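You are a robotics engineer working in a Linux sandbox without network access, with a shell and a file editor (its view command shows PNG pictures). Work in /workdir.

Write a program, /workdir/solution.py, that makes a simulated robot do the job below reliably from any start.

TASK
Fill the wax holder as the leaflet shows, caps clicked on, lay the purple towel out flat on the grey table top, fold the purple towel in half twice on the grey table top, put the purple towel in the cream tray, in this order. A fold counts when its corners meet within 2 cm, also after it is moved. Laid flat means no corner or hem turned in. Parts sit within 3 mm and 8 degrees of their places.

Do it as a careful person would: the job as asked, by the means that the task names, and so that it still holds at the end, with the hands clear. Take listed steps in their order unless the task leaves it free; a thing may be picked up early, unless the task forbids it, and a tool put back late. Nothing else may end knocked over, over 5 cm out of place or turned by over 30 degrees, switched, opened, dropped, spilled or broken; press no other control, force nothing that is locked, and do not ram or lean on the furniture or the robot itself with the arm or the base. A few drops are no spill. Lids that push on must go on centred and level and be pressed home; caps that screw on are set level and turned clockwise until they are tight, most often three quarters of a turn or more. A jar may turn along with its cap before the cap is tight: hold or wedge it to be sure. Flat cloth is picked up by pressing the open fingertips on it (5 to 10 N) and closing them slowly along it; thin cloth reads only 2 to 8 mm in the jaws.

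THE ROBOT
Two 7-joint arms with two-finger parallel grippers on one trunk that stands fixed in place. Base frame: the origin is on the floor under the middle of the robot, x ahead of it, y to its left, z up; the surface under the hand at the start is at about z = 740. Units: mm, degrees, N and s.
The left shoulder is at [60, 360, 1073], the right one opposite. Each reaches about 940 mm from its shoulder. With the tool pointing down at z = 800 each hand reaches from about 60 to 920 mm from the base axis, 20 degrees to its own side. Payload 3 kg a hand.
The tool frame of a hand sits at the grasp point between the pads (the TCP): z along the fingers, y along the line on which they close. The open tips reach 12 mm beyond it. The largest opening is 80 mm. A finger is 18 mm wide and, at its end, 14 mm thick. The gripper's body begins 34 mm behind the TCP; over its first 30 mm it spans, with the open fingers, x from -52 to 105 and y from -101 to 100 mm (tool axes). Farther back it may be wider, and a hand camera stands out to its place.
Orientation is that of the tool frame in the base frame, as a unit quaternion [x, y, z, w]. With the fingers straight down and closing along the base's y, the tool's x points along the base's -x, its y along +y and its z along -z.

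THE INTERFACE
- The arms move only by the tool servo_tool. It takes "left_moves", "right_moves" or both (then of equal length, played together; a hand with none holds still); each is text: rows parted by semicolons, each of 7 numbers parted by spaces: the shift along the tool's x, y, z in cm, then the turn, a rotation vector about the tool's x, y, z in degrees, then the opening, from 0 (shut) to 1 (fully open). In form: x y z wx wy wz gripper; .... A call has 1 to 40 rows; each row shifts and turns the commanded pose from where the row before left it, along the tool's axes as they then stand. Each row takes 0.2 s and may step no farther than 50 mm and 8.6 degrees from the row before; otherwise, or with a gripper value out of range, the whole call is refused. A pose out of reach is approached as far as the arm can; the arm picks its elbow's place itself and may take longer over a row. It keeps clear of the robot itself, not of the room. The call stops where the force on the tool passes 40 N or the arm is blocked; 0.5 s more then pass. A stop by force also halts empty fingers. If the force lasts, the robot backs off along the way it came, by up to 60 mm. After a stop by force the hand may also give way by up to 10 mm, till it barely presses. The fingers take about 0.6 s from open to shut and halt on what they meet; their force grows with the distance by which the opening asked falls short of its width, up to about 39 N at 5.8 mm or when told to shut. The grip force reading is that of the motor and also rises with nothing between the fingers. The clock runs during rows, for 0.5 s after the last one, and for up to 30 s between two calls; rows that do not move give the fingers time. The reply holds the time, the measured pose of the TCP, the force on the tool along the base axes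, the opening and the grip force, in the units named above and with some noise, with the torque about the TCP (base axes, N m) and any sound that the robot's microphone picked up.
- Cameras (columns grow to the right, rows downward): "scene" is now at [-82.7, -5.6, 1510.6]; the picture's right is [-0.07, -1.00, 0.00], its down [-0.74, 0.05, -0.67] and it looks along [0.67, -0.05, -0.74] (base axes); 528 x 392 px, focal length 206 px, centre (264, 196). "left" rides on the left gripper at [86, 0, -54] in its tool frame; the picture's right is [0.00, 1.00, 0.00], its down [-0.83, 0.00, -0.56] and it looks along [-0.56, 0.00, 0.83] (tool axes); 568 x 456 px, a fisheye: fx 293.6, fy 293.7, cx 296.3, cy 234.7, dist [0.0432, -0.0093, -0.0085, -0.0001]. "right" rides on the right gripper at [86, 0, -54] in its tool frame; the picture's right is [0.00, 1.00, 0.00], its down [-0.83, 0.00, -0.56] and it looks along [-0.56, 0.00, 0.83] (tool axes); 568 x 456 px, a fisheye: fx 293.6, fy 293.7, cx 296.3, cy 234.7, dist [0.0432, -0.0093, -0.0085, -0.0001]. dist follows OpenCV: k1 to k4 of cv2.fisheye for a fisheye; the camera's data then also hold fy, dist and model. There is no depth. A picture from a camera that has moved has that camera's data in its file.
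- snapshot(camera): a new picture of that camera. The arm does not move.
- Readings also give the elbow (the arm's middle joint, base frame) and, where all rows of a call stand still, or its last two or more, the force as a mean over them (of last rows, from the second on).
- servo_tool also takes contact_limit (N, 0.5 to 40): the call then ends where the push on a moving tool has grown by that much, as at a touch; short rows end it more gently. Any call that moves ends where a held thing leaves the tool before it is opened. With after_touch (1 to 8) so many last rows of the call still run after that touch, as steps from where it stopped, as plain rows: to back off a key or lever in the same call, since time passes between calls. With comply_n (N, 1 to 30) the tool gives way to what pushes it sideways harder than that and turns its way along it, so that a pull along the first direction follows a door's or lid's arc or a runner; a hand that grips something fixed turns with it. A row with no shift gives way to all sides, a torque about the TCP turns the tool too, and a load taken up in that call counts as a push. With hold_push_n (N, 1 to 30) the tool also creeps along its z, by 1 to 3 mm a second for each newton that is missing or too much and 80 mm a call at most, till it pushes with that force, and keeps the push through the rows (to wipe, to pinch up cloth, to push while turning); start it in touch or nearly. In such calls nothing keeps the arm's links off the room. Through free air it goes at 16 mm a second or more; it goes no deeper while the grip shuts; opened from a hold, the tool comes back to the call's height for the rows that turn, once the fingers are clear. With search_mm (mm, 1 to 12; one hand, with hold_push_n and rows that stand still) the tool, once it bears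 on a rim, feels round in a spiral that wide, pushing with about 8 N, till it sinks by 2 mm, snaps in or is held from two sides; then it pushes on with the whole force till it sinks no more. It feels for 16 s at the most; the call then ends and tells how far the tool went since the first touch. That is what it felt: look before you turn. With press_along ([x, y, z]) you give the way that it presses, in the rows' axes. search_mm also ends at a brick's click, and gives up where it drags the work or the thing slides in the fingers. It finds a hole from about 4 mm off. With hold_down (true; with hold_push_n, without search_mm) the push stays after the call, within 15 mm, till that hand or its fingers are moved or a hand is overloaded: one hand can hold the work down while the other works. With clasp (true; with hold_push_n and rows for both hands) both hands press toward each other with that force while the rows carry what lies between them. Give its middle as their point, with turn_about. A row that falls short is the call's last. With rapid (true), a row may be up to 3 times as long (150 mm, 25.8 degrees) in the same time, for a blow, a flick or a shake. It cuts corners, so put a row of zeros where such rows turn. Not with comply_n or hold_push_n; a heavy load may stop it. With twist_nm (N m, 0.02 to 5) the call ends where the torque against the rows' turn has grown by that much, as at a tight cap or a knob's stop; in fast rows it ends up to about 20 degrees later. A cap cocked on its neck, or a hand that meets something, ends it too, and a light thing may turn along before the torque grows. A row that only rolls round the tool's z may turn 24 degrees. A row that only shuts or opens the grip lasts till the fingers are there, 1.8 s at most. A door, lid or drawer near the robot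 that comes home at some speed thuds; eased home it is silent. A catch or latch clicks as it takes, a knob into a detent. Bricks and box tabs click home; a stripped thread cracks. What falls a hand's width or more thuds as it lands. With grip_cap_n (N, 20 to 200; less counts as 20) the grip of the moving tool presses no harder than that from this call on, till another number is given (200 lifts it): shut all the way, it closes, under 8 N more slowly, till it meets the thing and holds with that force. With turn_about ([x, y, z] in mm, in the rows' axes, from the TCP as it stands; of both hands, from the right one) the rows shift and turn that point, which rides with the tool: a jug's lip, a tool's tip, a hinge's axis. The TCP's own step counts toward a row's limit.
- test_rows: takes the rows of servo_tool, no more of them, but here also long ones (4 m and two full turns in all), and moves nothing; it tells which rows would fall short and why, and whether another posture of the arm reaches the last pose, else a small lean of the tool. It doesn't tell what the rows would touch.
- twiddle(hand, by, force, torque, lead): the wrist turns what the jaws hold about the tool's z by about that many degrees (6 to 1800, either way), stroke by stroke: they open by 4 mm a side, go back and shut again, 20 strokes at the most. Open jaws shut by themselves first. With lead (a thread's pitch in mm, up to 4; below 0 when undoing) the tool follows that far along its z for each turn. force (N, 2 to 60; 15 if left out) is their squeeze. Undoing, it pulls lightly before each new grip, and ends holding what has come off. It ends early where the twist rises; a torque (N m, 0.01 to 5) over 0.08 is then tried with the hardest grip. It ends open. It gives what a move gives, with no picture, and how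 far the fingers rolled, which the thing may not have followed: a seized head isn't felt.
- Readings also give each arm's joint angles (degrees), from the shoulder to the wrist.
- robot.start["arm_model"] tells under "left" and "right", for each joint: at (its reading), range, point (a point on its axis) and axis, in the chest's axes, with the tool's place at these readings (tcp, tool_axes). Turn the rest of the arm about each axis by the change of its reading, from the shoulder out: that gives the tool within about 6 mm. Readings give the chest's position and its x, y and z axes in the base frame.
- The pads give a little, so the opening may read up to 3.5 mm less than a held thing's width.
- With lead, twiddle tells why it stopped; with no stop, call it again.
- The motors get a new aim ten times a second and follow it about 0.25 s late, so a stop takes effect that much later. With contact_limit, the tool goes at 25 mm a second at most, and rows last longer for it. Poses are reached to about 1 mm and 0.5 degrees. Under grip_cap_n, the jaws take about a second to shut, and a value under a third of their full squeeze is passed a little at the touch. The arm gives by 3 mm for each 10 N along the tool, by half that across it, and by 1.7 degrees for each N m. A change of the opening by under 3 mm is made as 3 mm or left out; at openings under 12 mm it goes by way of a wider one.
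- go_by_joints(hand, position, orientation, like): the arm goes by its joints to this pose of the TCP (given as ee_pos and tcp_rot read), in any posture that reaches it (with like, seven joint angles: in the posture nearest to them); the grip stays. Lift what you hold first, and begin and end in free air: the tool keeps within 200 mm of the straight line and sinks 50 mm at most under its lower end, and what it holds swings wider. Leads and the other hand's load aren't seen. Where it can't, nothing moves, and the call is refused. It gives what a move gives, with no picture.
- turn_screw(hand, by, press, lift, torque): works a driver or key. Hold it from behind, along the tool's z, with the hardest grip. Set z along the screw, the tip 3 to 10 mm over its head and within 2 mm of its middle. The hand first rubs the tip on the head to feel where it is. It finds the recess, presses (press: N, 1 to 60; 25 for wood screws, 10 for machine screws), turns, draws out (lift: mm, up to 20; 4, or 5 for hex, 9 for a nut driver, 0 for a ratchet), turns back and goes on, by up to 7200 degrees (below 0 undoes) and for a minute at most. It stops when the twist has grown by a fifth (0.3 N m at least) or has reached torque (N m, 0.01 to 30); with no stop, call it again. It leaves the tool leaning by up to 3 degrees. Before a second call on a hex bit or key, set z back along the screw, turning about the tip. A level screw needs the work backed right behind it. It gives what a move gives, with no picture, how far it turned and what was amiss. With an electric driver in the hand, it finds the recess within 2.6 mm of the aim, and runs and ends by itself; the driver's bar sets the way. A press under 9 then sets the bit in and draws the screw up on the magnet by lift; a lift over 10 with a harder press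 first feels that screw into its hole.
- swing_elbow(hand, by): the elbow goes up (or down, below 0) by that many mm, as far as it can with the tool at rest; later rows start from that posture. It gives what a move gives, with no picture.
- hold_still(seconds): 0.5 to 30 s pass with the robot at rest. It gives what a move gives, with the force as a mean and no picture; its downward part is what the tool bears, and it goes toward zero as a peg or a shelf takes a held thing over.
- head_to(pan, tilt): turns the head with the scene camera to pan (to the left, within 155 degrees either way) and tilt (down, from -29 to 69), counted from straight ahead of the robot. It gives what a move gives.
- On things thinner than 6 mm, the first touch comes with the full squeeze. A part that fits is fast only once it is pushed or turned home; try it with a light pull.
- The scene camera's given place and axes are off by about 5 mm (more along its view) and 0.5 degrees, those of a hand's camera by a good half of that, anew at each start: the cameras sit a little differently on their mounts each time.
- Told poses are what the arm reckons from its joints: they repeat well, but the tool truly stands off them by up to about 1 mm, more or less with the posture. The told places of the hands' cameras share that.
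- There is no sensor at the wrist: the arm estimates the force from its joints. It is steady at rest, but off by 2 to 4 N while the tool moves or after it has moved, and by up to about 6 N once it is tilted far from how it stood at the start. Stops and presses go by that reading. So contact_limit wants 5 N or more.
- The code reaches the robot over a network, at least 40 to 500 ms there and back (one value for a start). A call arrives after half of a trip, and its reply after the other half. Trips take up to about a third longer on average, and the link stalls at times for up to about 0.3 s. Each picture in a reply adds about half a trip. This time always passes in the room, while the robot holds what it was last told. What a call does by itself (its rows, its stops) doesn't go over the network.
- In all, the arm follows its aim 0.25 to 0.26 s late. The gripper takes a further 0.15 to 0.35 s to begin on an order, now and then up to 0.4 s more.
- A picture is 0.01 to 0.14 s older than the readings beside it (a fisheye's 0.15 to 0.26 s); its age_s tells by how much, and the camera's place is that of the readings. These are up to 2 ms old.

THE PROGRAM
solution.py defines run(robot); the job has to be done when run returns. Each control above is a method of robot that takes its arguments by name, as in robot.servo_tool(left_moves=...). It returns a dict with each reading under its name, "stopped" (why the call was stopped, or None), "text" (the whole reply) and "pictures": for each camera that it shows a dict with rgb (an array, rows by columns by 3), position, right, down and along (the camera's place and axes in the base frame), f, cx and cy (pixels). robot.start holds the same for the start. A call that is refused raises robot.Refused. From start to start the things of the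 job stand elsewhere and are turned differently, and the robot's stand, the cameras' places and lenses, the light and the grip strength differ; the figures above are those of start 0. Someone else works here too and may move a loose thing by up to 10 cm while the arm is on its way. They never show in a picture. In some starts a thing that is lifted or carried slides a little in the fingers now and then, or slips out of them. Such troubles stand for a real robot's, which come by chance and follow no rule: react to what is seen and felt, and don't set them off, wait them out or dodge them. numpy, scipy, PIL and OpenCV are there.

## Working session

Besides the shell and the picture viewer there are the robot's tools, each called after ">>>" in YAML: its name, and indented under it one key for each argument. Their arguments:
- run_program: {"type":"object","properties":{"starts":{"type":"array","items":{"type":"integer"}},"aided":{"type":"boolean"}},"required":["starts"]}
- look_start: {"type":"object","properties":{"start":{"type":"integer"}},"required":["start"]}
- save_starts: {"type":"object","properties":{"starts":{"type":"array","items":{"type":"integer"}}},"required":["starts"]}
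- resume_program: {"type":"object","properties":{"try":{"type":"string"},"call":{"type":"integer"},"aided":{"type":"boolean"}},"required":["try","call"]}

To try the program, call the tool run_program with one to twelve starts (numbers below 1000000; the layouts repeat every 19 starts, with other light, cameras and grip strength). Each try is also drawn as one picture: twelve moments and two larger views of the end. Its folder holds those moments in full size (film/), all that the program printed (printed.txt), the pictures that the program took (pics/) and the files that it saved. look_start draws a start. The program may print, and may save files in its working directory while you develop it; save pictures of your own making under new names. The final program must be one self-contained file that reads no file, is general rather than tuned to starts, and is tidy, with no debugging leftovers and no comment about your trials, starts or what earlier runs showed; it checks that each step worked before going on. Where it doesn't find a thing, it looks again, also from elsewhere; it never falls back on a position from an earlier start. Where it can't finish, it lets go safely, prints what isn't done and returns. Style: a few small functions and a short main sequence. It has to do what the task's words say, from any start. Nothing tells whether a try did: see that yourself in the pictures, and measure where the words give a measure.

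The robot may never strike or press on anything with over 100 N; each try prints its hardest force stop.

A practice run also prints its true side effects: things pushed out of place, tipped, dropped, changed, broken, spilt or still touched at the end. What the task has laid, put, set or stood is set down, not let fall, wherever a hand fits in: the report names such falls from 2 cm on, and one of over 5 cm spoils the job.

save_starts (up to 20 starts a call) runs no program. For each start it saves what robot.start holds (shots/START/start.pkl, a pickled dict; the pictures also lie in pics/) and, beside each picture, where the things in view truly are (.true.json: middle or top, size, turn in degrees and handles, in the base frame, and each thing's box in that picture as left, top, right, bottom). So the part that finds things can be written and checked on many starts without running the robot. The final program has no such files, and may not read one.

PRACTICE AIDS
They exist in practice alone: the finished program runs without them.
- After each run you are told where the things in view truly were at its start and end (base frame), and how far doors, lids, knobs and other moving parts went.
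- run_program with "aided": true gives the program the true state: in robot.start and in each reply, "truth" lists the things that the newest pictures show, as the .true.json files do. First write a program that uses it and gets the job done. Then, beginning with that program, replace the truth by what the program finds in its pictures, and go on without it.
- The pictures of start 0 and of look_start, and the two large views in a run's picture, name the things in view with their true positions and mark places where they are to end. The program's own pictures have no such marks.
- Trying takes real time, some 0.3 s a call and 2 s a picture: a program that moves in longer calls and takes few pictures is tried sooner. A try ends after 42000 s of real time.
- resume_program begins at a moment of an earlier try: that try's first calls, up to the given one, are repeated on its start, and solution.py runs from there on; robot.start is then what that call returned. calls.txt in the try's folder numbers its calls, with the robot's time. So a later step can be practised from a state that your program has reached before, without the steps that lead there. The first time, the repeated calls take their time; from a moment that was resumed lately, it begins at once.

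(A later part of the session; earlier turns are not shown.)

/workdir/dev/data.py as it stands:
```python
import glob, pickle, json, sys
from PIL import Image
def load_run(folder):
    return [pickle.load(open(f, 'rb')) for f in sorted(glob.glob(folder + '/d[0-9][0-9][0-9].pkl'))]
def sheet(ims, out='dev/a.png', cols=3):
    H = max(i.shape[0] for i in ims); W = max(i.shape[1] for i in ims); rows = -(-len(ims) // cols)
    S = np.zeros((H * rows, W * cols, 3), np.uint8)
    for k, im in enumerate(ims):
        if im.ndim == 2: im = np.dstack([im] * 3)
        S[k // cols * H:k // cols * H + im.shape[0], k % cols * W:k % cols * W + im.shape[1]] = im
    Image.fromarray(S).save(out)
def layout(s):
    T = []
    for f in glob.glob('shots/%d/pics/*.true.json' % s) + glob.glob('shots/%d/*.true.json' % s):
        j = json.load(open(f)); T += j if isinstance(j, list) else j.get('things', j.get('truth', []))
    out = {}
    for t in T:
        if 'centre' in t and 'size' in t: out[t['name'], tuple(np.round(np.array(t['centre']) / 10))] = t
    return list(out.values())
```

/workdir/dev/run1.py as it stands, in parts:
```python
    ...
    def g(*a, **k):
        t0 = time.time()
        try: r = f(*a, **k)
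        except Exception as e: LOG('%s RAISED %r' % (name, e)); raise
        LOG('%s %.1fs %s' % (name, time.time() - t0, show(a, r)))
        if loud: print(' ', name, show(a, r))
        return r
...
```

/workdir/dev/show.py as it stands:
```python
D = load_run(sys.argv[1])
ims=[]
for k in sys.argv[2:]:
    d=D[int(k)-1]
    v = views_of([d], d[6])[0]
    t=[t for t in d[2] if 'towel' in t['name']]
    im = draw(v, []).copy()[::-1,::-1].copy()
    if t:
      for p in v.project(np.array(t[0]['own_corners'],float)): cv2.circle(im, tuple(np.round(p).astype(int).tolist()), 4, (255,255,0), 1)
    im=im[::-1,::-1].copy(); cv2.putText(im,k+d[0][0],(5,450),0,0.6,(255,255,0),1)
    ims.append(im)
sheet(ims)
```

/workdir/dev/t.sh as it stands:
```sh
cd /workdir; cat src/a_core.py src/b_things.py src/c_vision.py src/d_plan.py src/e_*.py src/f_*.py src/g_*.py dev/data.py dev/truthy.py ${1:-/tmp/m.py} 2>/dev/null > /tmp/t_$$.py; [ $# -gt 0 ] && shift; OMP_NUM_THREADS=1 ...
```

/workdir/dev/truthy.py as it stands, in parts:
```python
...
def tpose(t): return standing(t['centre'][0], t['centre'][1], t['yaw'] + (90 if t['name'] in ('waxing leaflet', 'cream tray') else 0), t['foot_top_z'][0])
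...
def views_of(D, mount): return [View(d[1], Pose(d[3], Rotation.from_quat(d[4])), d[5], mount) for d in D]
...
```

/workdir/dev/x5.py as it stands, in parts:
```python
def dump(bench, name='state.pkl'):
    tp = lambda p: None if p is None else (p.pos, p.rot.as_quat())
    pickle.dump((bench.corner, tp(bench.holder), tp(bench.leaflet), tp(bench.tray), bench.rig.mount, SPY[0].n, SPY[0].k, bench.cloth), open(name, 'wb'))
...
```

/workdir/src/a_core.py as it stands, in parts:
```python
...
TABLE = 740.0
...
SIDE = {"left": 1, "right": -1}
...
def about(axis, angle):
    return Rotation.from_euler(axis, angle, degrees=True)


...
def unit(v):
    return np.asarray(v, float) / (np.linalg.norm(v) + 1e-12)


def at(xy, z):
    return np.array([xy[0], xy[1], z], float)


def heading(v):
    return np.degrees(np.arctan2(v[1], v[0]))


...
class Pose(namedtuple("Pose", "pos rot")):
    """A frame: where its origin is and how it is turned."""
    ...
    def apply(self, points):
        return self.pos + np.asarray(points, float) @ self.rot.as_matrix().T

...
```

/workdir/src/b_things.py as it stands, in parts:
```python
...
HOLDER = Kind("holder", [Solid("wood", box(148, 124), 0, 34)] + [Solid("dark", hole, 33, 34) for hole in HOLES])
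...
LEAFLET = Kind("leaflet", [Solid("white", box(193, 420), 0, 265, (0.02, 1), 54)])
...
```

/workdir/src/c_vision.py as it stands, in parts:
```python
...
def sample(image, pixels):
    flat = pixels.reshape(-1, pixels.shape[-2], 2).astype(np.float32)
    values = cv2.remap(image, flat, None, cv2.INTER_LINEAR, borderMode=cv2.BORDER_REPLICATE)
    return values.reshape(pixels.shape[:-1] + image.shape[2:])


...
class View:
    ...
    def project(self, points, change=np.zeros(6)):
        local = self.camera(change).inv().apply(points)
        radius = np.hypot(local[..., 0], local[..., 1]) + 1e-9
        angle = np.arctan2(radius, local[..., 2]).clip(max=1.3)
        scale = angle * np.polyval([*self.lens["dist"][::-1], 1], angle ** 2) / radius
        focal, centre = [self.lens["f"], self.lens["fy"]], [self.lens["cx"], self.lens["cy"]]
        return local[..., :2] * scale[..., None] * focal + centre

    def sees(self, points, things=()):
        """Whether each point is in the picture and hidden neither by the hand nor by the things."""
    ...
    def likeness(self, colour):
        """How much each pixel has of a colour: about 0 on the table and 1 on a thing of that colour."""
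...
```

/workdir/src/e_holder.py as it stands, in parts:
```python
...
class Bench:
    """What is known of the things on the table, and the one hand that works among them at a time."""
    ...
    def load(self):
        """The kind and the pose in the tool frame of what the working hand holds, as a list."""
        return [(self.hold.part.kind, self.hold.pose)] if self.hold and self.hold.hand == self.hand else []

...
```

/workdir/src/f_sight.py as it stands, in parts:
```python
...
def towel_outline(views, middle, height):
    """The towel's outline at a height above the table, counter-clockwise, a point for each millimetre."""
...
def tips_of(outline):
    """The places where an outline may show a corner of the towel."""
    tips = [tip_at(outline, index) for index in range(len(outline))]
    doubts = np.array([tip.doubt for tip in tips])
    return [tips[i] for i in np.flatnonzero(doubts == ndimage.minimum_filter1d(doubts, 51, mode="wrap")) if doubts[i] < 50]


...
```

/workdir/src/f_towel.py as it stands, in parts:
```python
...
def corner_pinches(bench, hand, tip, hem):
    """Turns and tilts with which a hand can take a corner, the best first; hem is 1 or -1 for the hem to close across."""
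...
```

```bash
cd /workdir && awk '/OVER d055/,/OVER d067/' runs/049_start178/log.txt | grep -A5 "contact_limit.: 5" | sed "s/'//g" | cut -c1-520 | head -12; python3 - <<'EOF'
import pickle,pprint
s=pickle.load(open('/workdir/shots/0/start.pkl','rb'))
pprint.pprint(s['arm_model']['left'],width=200)
EOF
```

```text
259 servo_tool {contact_limit: 5} | l n26 [618.6,131.1,1180.8] F[0.1,-4.3,-2.4] w4.5/26.0 j[6,8,17,93,-2,80,-66] | r n26 [619.0,-131.4,1179.7] F[1.7,3.4,-1.5] w9.8/24.0 j[-12,9,38,93,-6,80,-64] t455.4 ["stopped in row 22 (right hand): the force on the tool changed by as much as was asked; the commanded pose now lies on the rows line, as far along as the tool got"]
260 servo_tool {} | l n40 [761.9,126.4,1014.3] F[0.4,-3.6,-0.6] w4.5/26.1 j[7,35,16,80,-14,61,-64] | r n40 [760.3,-127.5,1014.7] F[0.0,1.4,-0.5] w9.2/23.1 j[-5,38,33,80,-25,63,-58] t464.4 []
261 servo_tool {} | l n24 [540.0,124.2,768.8] F[1.2,-3.4,-1.7] w4.5/25.9 j[10,32,14,128,-18,22,-51] | r n24 [540.5,-126.4,770.3] F[1.3,1.7,2.4] w9.2/23.1 j[-4,34,26,127,-34,26,-41] t469.9 []
   # REL
262 servo_tool {} | l n11 [485.4,124.2,854.0] F[0.5,-0.6,-1.0] w25.5/0.2 j[6,14,22,140,-9,28,-55] | r n11 [485.3,-126.8,853.5] F[1.4,0.2,-1.6] w26.3/0.2 j[-12,16,38,140,-20,29,-47] t472.7 []
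   # hang_and_lay 177.9s None
--
297 servo_tool {contact_limit: 5} | l n24 [619.8,136.9,1181.1] F[0.9,-4.8,-1.8] w4.5/26.3 j[6,7,16,94,-2,79,-68] | r n24 [619.4,-136.2,1180.0] F[1.8,3.9,0.1] w4.8/26.3 j[-38,16,69,93,-15,81,-58] t537.4 ["stopped in row 23 (right hand): the force on the tool changed by as much as was asked; the commanded pose now lies on the rows line, as far along as the tool got"]
298 servo_tool {} | l n40 [760.5,133.2,1013.0] F[1.7,-3.4,-0.9] w4.5/26.2 j[6,35,16,80,-13,61,-65] | r n40 [760.0,-132.5,1014.2] F[0.6,1.9,-0.4] w4.8/25.9 j[-17,45,51,79,-40,68,-52] t546.2 []
299 servo_tool {} | l n24 [541.1,130.0,767.6] F[1.5,-1.6,0.3] w4.5/26.1 j[10,31,13,128,-18,22,-52] | r n24 [540.9,-130.9,771.9] F[1.3,1.5,3.8] w4.8/25.9 j[-23,43,44,125,-55,35,-28] t551.6 []
   # REL
300 servo_tool {} | l n11 [486.3,130.2,852.9] F[1.5,-0.5,-2.1] w26.3/0.0 j[6,13,21,140,-10,27,-54] | r n11 [485.8,-131.9,855.4] F[0.8,1.2,-0.7] w25.8/0.0 j[-37,27,62,138,-42,36,-33] t554.7 []
{'at': [5.06, 3.5, -0.17, 122.6, 0.02, 53.87, 4.88],
 'axis': [[0.0, 0.0, -1.0], [0.0882, 0.9961, 0.0], [-0.0609, 0.0054, -0.9981], [0.0852, 0.9964, 0.0002], [-0.805, 0.0687, 0.5893], [0.085, 0.9964, -0.0002], [-0.0005, 0.0002, 1.0]],
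 'point': [[60.0, 360.0, 0.0], [60.0, 360.0, 0.0], [79.2, 358.3, 315.4], [161.3, 351.3, 310.4], [518.8, 320.7, 150.7], [518.8, 320.7, 150.7], [606.6, 313.2, 43.8]],
 'range': [[-164.0, 164.0], [-99.0, 99.0], [-164.0, 164.0], [6.0, 174.0], [-164.0, 164.0], [-33.0, 179.0], [-209.0, 119.0]],
 'slides': [False, False, False, False, False, False, False],
 'tcp': [606.6, 313.2, -56.2],
 'tool_axes': [[-1.0, -0.0001, -0.0005], [-0.0001, 1.0, -0.0002], [0.0005, -0.0002, -1.0]]}
```

```bash
cd /workdir && cat > /tmp/m.py <<'EOF'
for s in range(19):
    T=layout(s); g=lambda n:[t for t in T if t['name']==n]
    h=g('wooden holder'); l=g('waxing leaflet'); tr=[t for t in g('cream tray')]; tw=g('purple towel')
    out='%2d'%s
    if tr: out+=' front %d trayL %d'%(tr[0]['centre'][0]-170, tr[0]['centre'][1]+118)
    if h:
        P=tpose(h[0]).apply(HOLDER.skin); out+=' holder x%d..%d y%d..%d'%(P[:,0].min(),P[:,0].max(),P[:,1].min(),P[:,1].max())
    if l:
        e=tpose(l[0]).apply(LEAFLET.solids[0].corners[[2,1]]); out+=' leaflet %s'%np.round(e[:,:2]).astype(int).tolist()
    if tw: out+=' towel %s'%tw[0]['centre'][:2]
    print(out)
EOF
sh dev/t.sh
```

```text
 0 front 395 trayL -267 holder x419..543 y245..393 leaflet [[867, -130], [808, 286]]
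 1 front 495 trayL -217 holder x522..659 y327..486
 2 holder x239..392 y224..395 leaflet [[678, -128], [707, 291]]
 3 front 445 trayL -217 holder x609..757 y270..394
 4 front 445 trayL -317 holder x495..688 y171..360
 5 front 345 trayL -367 holder x402..579 y197..384 leaflet [[810, -232], [810, 188]]
 6 front 295 trayL -167 holder x304..428 y313..461 leaflet [[770, -43], [755, 377]]
 7 front 495 trayL -267 holder x551..724 y394..549
 8 front 495 trayL -267 holder x536..713 y188..349
 9 front 445 trayL -217 holder x463..600 y237..396
10 front 395 trayL -317 holder x402..529 y152..303
11 front 445 trayL -167 holder x497..656 y291..468
12 front 295 trayL -267 holder x372..523 y101..228 leaflet [[708, -195], [715, 225]]
13 front 395 trayL -317 holder x406..577 y177..362
14 front 445 trayL -217 holder x499..672 y184..369
15 front 295 trayL -217 holder x407..568 y464..603
16 front 395 trayL -317 holder x408..573 y240..421
17 front 295 trayL -167 holder x315..464 y310..479
18 holder x461..596 y183..340
```

```bash
cd /workdir && cat >> dev/data.py <<'EOF'
def state_of(folder):
    st = pickle.load(open(folder + '/state.pkl', 'rb')); b = Bench(None)
    P = lambda p: Pose(p[0], Rotation.from_quat(p[1]))
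    b.corner = np.array([st[0], 600.]) if np.ndim(st[0]) == 0 else st[0]; b.holder, b.leaflet, b.tray = map(P, st[1:4])
    for p in b.parts: p.placed = p.snapped = True
    return b
def ri(a): return str(np.round(np.asarray(a, float)).astype(int).tolist()).replace(' ', '')
def outline_of(folder, k, height=4):
    D = [pickle.load(open(folder + '/d%03d.pkl' % i, 'rb')) for i in (k - 1, k)]
    V = [views_of([d], d[6])[0] for d in D]; t = [t for d in D for t in d[2] if 'towel' in t['name']][-1]
    return towel_outline(V, np.array(t['centre'][:2], float), height), np.array(t['own_corners']), V
EOF
cat > /tmp/m.py <<'EOF'
f='runs/049_start178'; b=state_of(f); o,own,V=outline_of(f,55); print(ri(own), ri(b.leaflet.apply(LEAFLET.solids[0].corners[[2,1]])))
for t in tips_of(o):
    print('%.0f'%t.doubt, t.index, len(o), ri(t.point), ri(heading(t.outward)), [(h,m,[(round(c),u,v) for c,u,v in corner_pinches(b,h,t,m)[:2]]) for h in SIDE for m in (1,-1)])
EOF
sh dev/t.sh; sh dev/t.sh dev/show.py runs/049_start178 54 55 56
```

```text
[[629,-115,743],[746,-85,743],[847,23,748],[601,-16,745]] [[967,8,740],[898,422,740]]
49 39 727 [612,-58] -163 [('left', 1, [(1, -45, 0), (11, -45, -10)]), ('left', -1, [(14, 45, 0), (24, 45, -10)]), ('right', 1, [(2, -45, 0), (12, -45, -10)]), ('right', -1, [(0, 45, 0), (10, 45, -10)])]
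30 98 727 [631,-113] -131 [('left', 1, [(2, -45, 0), (12, -45, 10)]), ('left', -1, [(72, -60, 0), (72, -45, 0)]), ('right', 1, [(1, -45, 0), (11, -45, -10)]), ('right', -1, [(1, 45, 0), (11, 45, -10)])]
29 161 727 [674,-143] -104 [('left', 1, [(30, -45, 10), (30, -45, 0)]), ('left', -1, [(31, 45, -10), (39, 45, 0)]), ('right', 1, [(1, -45, 0), (11, -45, -10)]), ('right', -1, [(1, 45, 0), (11, 45, -10)])]
14 289 727 [791,-135] -49 [('left', 1, []), ('left', -1, []), ('right', 1, [(1, -45, 0), (11, -45, 10)]), ('right', -1, [(2, 45, 0), (12, 45, -10)])]
26 462 727 [845,20] 18 [('left', 1, [(45, -45, -20), (70, -30, -20)]), ('left', -1, [(110, -30, -20), (115, -45, -20)]), ('right', 1, [(142, 30, -20)]), ('right', -1, [(102, 30, -20)])]
49 528 727 [785,36] 92 [('left', 1, [(46, -45, -10), (51, -45, -20)]), ('left', -1, [(27, 45, 20), (34, 45, 10)]), ('right', 1, [(41, -45, -20), (51, -45, -10)]), ('right', -1, [(89, 60, 20), (103, -60, -20)])]
42 638 727 [677,25] 111 [('left', 1, [(1, -45, 0), (11, -45, -10)]), ('left', -1, [(1, 45, 0), (12, 45, 10)]), ('right', 1, [(51, -60, 0), (61, -60, -10)]), ('right', -1, [(2, 45, 0), (12, 45, -10)])]
17 722 727 [604,-16] 153 [('left', 1, [(0, -45, 0), (10, -45, -10)]), ('left', -1, [(2, 45, 0), (12, 45, -10)]), ('right', 1, [(17, -45, 0), (27, -45, -10)]), ('right', -1, [(1, 45, 0), (11, 45, -10)])]
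```

View /workdir/dev/a.png

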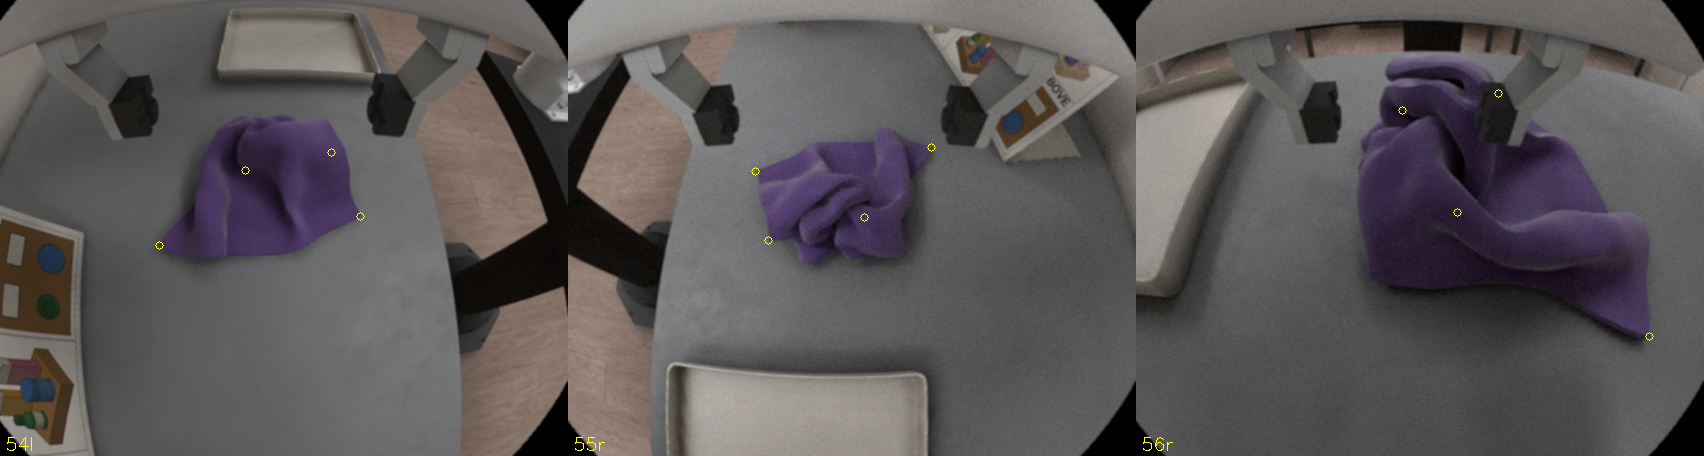

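```bash
cd /workdir && cat > dev/tips.py <<'EOF'
import re
rows=[]
for log in sorted(glob.glob('runs/0*/log.txt')):
    f=log[:-8]
    for k in re.findall(r'# OVER d(\d+)', open(log).read()):
        try: o,own,V=outline_of(f,int(k))
        except Exception as e: continue
        area=cv2.contourArea(o.astype(np.float32))/409/296
        gaps=sorted(np.linalg.norm((own[i]-own[j])[:2]) for i in range(4) for j in range(i))
        if area>0.97 or gaps[1]<30: continue
        key=tuple(np.round(own.ravel()/6))
        if any(r[0]==key for r in rows): continue
        rows.append((key,f,int(k),area,o,own))
pickle.dump(rows,open('/tmp/tips.pkl','wb')); print(len(rows),[ '%.2f'%r[3] for r in rows])
EOF
sh dev/t.sh dev/tips.py; cat > /tmp/m.py <<'EOF'
rows=pickle.load(open('/tmp/tips.pkl','rb')); X=[]
for _,f,k,area,o,own in rows:
    _,_,V=outline_of(f,k)
    for t in tips_of(o):
        hems=[np.take(o,t.index+w*np.arange(6,40),0,mode='wrap')-t.point for w in (1,-1)]
        runs=[unit(h[17:].mean(0)-h[:17].mean(0)) for h in hems]; asd=[h@[r[1],-r[0]] for h,r in zip(hems,runs)]
        ang=(heading(runs[1])-heading(runs[0]))%360
        near=[np.take(o,t.index+w*8,0,mode='wrap')-t.point for w in (1,-1)]; ang8=(heading(near[1])-heading(near[0]))%360
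        pts=np.array([t.point+about('z',a).apply(at(-t.outward,0))[:2]*r for a in(-20,0,20) for r in (8,14,20,26,32)])
        def hull(h): return np.min([np.where(v.sees(np.c_[pts,[TABLE+h]*len(pts)]),sample(v.likeness('purple'),v.project(np.c_[pts,[TABLE+h]*len(pts)])[None])[0],1) for v in V],axis=0).mean()
        br=[np.log(sample(v.soft,v.project(np.c_[pts,[TABLE+5]*len(pts)])[None])[0].sum(1)) for v in V]
        d=np.linalg.norm(own[:,:2]-t.point,axis=1).min()
        X.append([d,area,t.doubt,sum(a.std() for a in asd),sum(abs(a.mean()) for a in asd),ang,ang8,hull(20),hull(35),np.mean([b.std() for b in br]),(br[0]-br[1]).std(),int(f[5:8]),int(f[-3:]),k])
X=np.array(X); np.save('/tmp/X.npy',X); y=X[:,0]<10; n=X[:,0]>20
for i,nm in enumerate('doubt std mean ang ang8 h20 h35 shade diff'.split(),2):
    print(nm,np.round(np.percentile(X[y,i],[5,25,50,75,95]),2),np.round(np.percentile(X[n&(X[:,2]<35),i],[5,25,50,75,95]),2))
print(y.sum(),(n&(X[:,2]<35)).sum())
np.set_printoptions(suppress=True,linewidth=200,precision=2)
print(X[(X[:,1]<.27)&(X[:,2]<30)&(X[:,11]==49)&(X[:,13]<71)])
EOF
sh dev/t.sh
```

```text
42 ['0.24', '0.27', '0.29', '0.32', '0.36', '0.87', '0.94', '0.94', '0.93', '0.95', '0.94', '0.95', '0.90', '0.25', '0.84', '0.46', '0.24', '0.97', '0.25', '0.20', '0.38', '0.53', '0.58', '0.19', '0.23', '0.18', '0.25', '0.95', '0.49', '0.46', '0.58', '0.84', '0.81', '0.20', '0.24', '0.90', '0.86', '0.74', '0.81', '0.49', '0.78', '0.87']
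doubt [10.05 12.92 15.48 22.01 37.59] [13.55 23.64 28.92 32.23 34.05]
std [0.22 0.51 0.68 1.13 2.59] [0.38 0.7  0.92 1.61 2.77]
mean [1.27 3.04 4.37 5.38 8.55] [1.42 3.19 5.58 6.83 9.09]
ang [ 77.45  84.62  90.29  93.69 102.33] [ 80.01  88.57 100.38 115.77 128.57]
ang8 [108.27 113.6  117.71 123.7  153.29] [104.49 132.77 139.62 150.63 157.04]
h20 [0.42 0.58 0.72 0.86 1.  ] [0.61 0.74 0.86 0.99 1.  ]
h35 [0.   0.08 0.21 0.34 0.85] [0.07 0.29 0.39 0.81 0.99]
shade [0.02 0.03 0.07 0.12 0.24] [0.03 0.05 0.08 0.15 0.23]
diff [0.02 0.03 0.08 0.17 0.43] [0.04 0.07 0.12 0.19 0.43]
118 45
[[ 66.17   0.25  20.24   0.55   5.97  75.98 124.49   0.85   0.52   0.16   0.28  49.   171.    61.  ]
 [  4.18   0.25  14.51   0.61   5.36  85.76 119.06   1.     0.34   0.05   0.02  49.   171.    61.  ]
 [  3.67   0.25  18.02   0.43   5.84  93.47 136.21   0.71   0.12   0.02   0.02  49.   171.    61.  ]
 [  4.45   0.24  13.37   0.76   4.28  86.48 113.54   0.93   0.22   0.04   0.06  49.   176.    54.  ]
 [  6.22   0.24  11.9    0.26   3.29  93.46 116.22   0.71   0.21   0.02   0.02  49.   176.    54.  ]
 [ 53.59   0.25  29.06   2.2    7.4   83.9  141.58   0.99   0.99   0.16   0.18  49.   178.    55.  ]
 [ 67.37   0.25  14.44   1.06   1.49  96.16 103.09   0.82   0.64   0.17   0.33  49.   178.    55.  ]
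 [  3.7    0.25  26.06   0.77   7.27  72.24 122.54   0.75   0.04   0.12   0.05  49.   178.    55.  ]
 [  3.28   0.25  17.33   0.96   1.26 104.08 116.51   0.73   0.24   0.06   0.12  49.   178.    55.  ]
 [  5.55   0.2   19.47   1.01   4.03  96.72 129.25   0.72   0.22   0.14   0.22  49.   178.    61.  ]
 [  2.16   0.2   17.32   0.56   4.93  77.74 112.2    0.42   0.05   0.06   0.08  49.   178.    61.  ]
 [  3.43   0.25  13.2    0.56   4.68  84.98 116.92   0.93   0.22   0.11   0.03  49.   183.    70.  ]
 [  2.35   0.25  14.09   0.37   4.7   90.91 123.47   0.64   0.1    0.03   0.02  49.   183.    70.  ]
 [  1.85   0.24  22.62   2.14   1.27 100.52 116.55   1.     0.98   0.07   0.09  49.   189.    48.  ]
 [ 57.13   0.24  28.4    1.04   7.36 100.91 150.63   0.98   0.96   0.24   0.46  49.   189.    48.  ]
 [  3.26   0.24  11.98   0.64   3.72  84.65 109.61   0.97   0.19   0.11   0.18  49.   189.    48.  ]
 [  2.81   0.24  10.67   0.22   2.89  93.16 115.84   0.76   0.26   0.03   0.02  49.   189.    48.  ]]
```

```bash
cd /workdir && cat > /tmp/lr.py <<'EOF'
import numpy as np, itertools
from scipy.optimize import minimize
X=np.load('/tmp/X.npy'); X=X[(X[:,0]<10)|(X[:,0]>20)]; y=(X[:,0]<10)*1.
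F=dict(std=X[:,3],mean=X[:,4],angdev=abs(X[:,5]-86),blunt=(X[:,5]-92).clip(0),ang8=X[:,6],h20=X[:,7],h35=X[:,8],shade=X[:,9],diff=X[:,10],doubt=X[:,2])
res=[]
for n in (1,2,3,4):
  best=[]
  for c in itertools.combinations(F,n):
    A=np.c_[np.array([F[k] for k in c]).T]; s=A.std(0); A=np.c_[(A-A.mean(0))/s,np.ones(len(A))]
    L=lambda w:np.logaddexp(0,(2*y-1)*(A@w)).sum()+.2*(w[:-1]**2).sum()
    r=minimize(L,np.zeros(n+1)); best.append((round(r.fun,1),dict(zip(c,np.round(r.x[:-1]/s,2).tolist())),int((((A@r.x)<0)!=y).sum())))
  for b in sorted(best,key=lambda b:b[0])[:3]: print(b)
print(len(y))
EOF
python3 /tmp/lr.py
```

```text
(np.float64(99.0), {'blunt': 0.11}, 38)
(np.float64(100.6), {'doubt': 0.21}, 42)
(np.float64(101.2), {'ang8': 0.11}, 31)
(np.float64(84.0), {'blunt': 0.07, 'doubt': 0.11}, 33)
(np.float64(84.7), {'mean': 0.42, 'blunt': 0.13}, 31)
(np.float64(86.0), {'blunt': 0.1, 'h35': 3.12}, 33)
(np.float64(78.9), {'mean': 0.33, 'blunt': 0.12, 'h35': 2.21}, 30)
(np.float64(80.2), {'blunt': 0.08, 'h35': 1.94, 'doubt': 0.08}, 31)
(np.float64(81.5), {'blunt': 0.08, 'ang8': 0.04, 'h35': 2.29}, 29)
(np.float64(77.5), {'mean': 0.33, 'blunt': 0.12, 'h35': 2.07, 'diff': 2.64}, 29)
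(np.float64(78.0), {'mean': 0.33, 'angdev': 0.04, 'blunt': 0.09, 'h35': 2.27}, 28)
(np.float64(78.2), {'std': -0.78, 'blunt': 0.05, 'h35': 2.36, 'doubt': 0.14}, 32)
687
```

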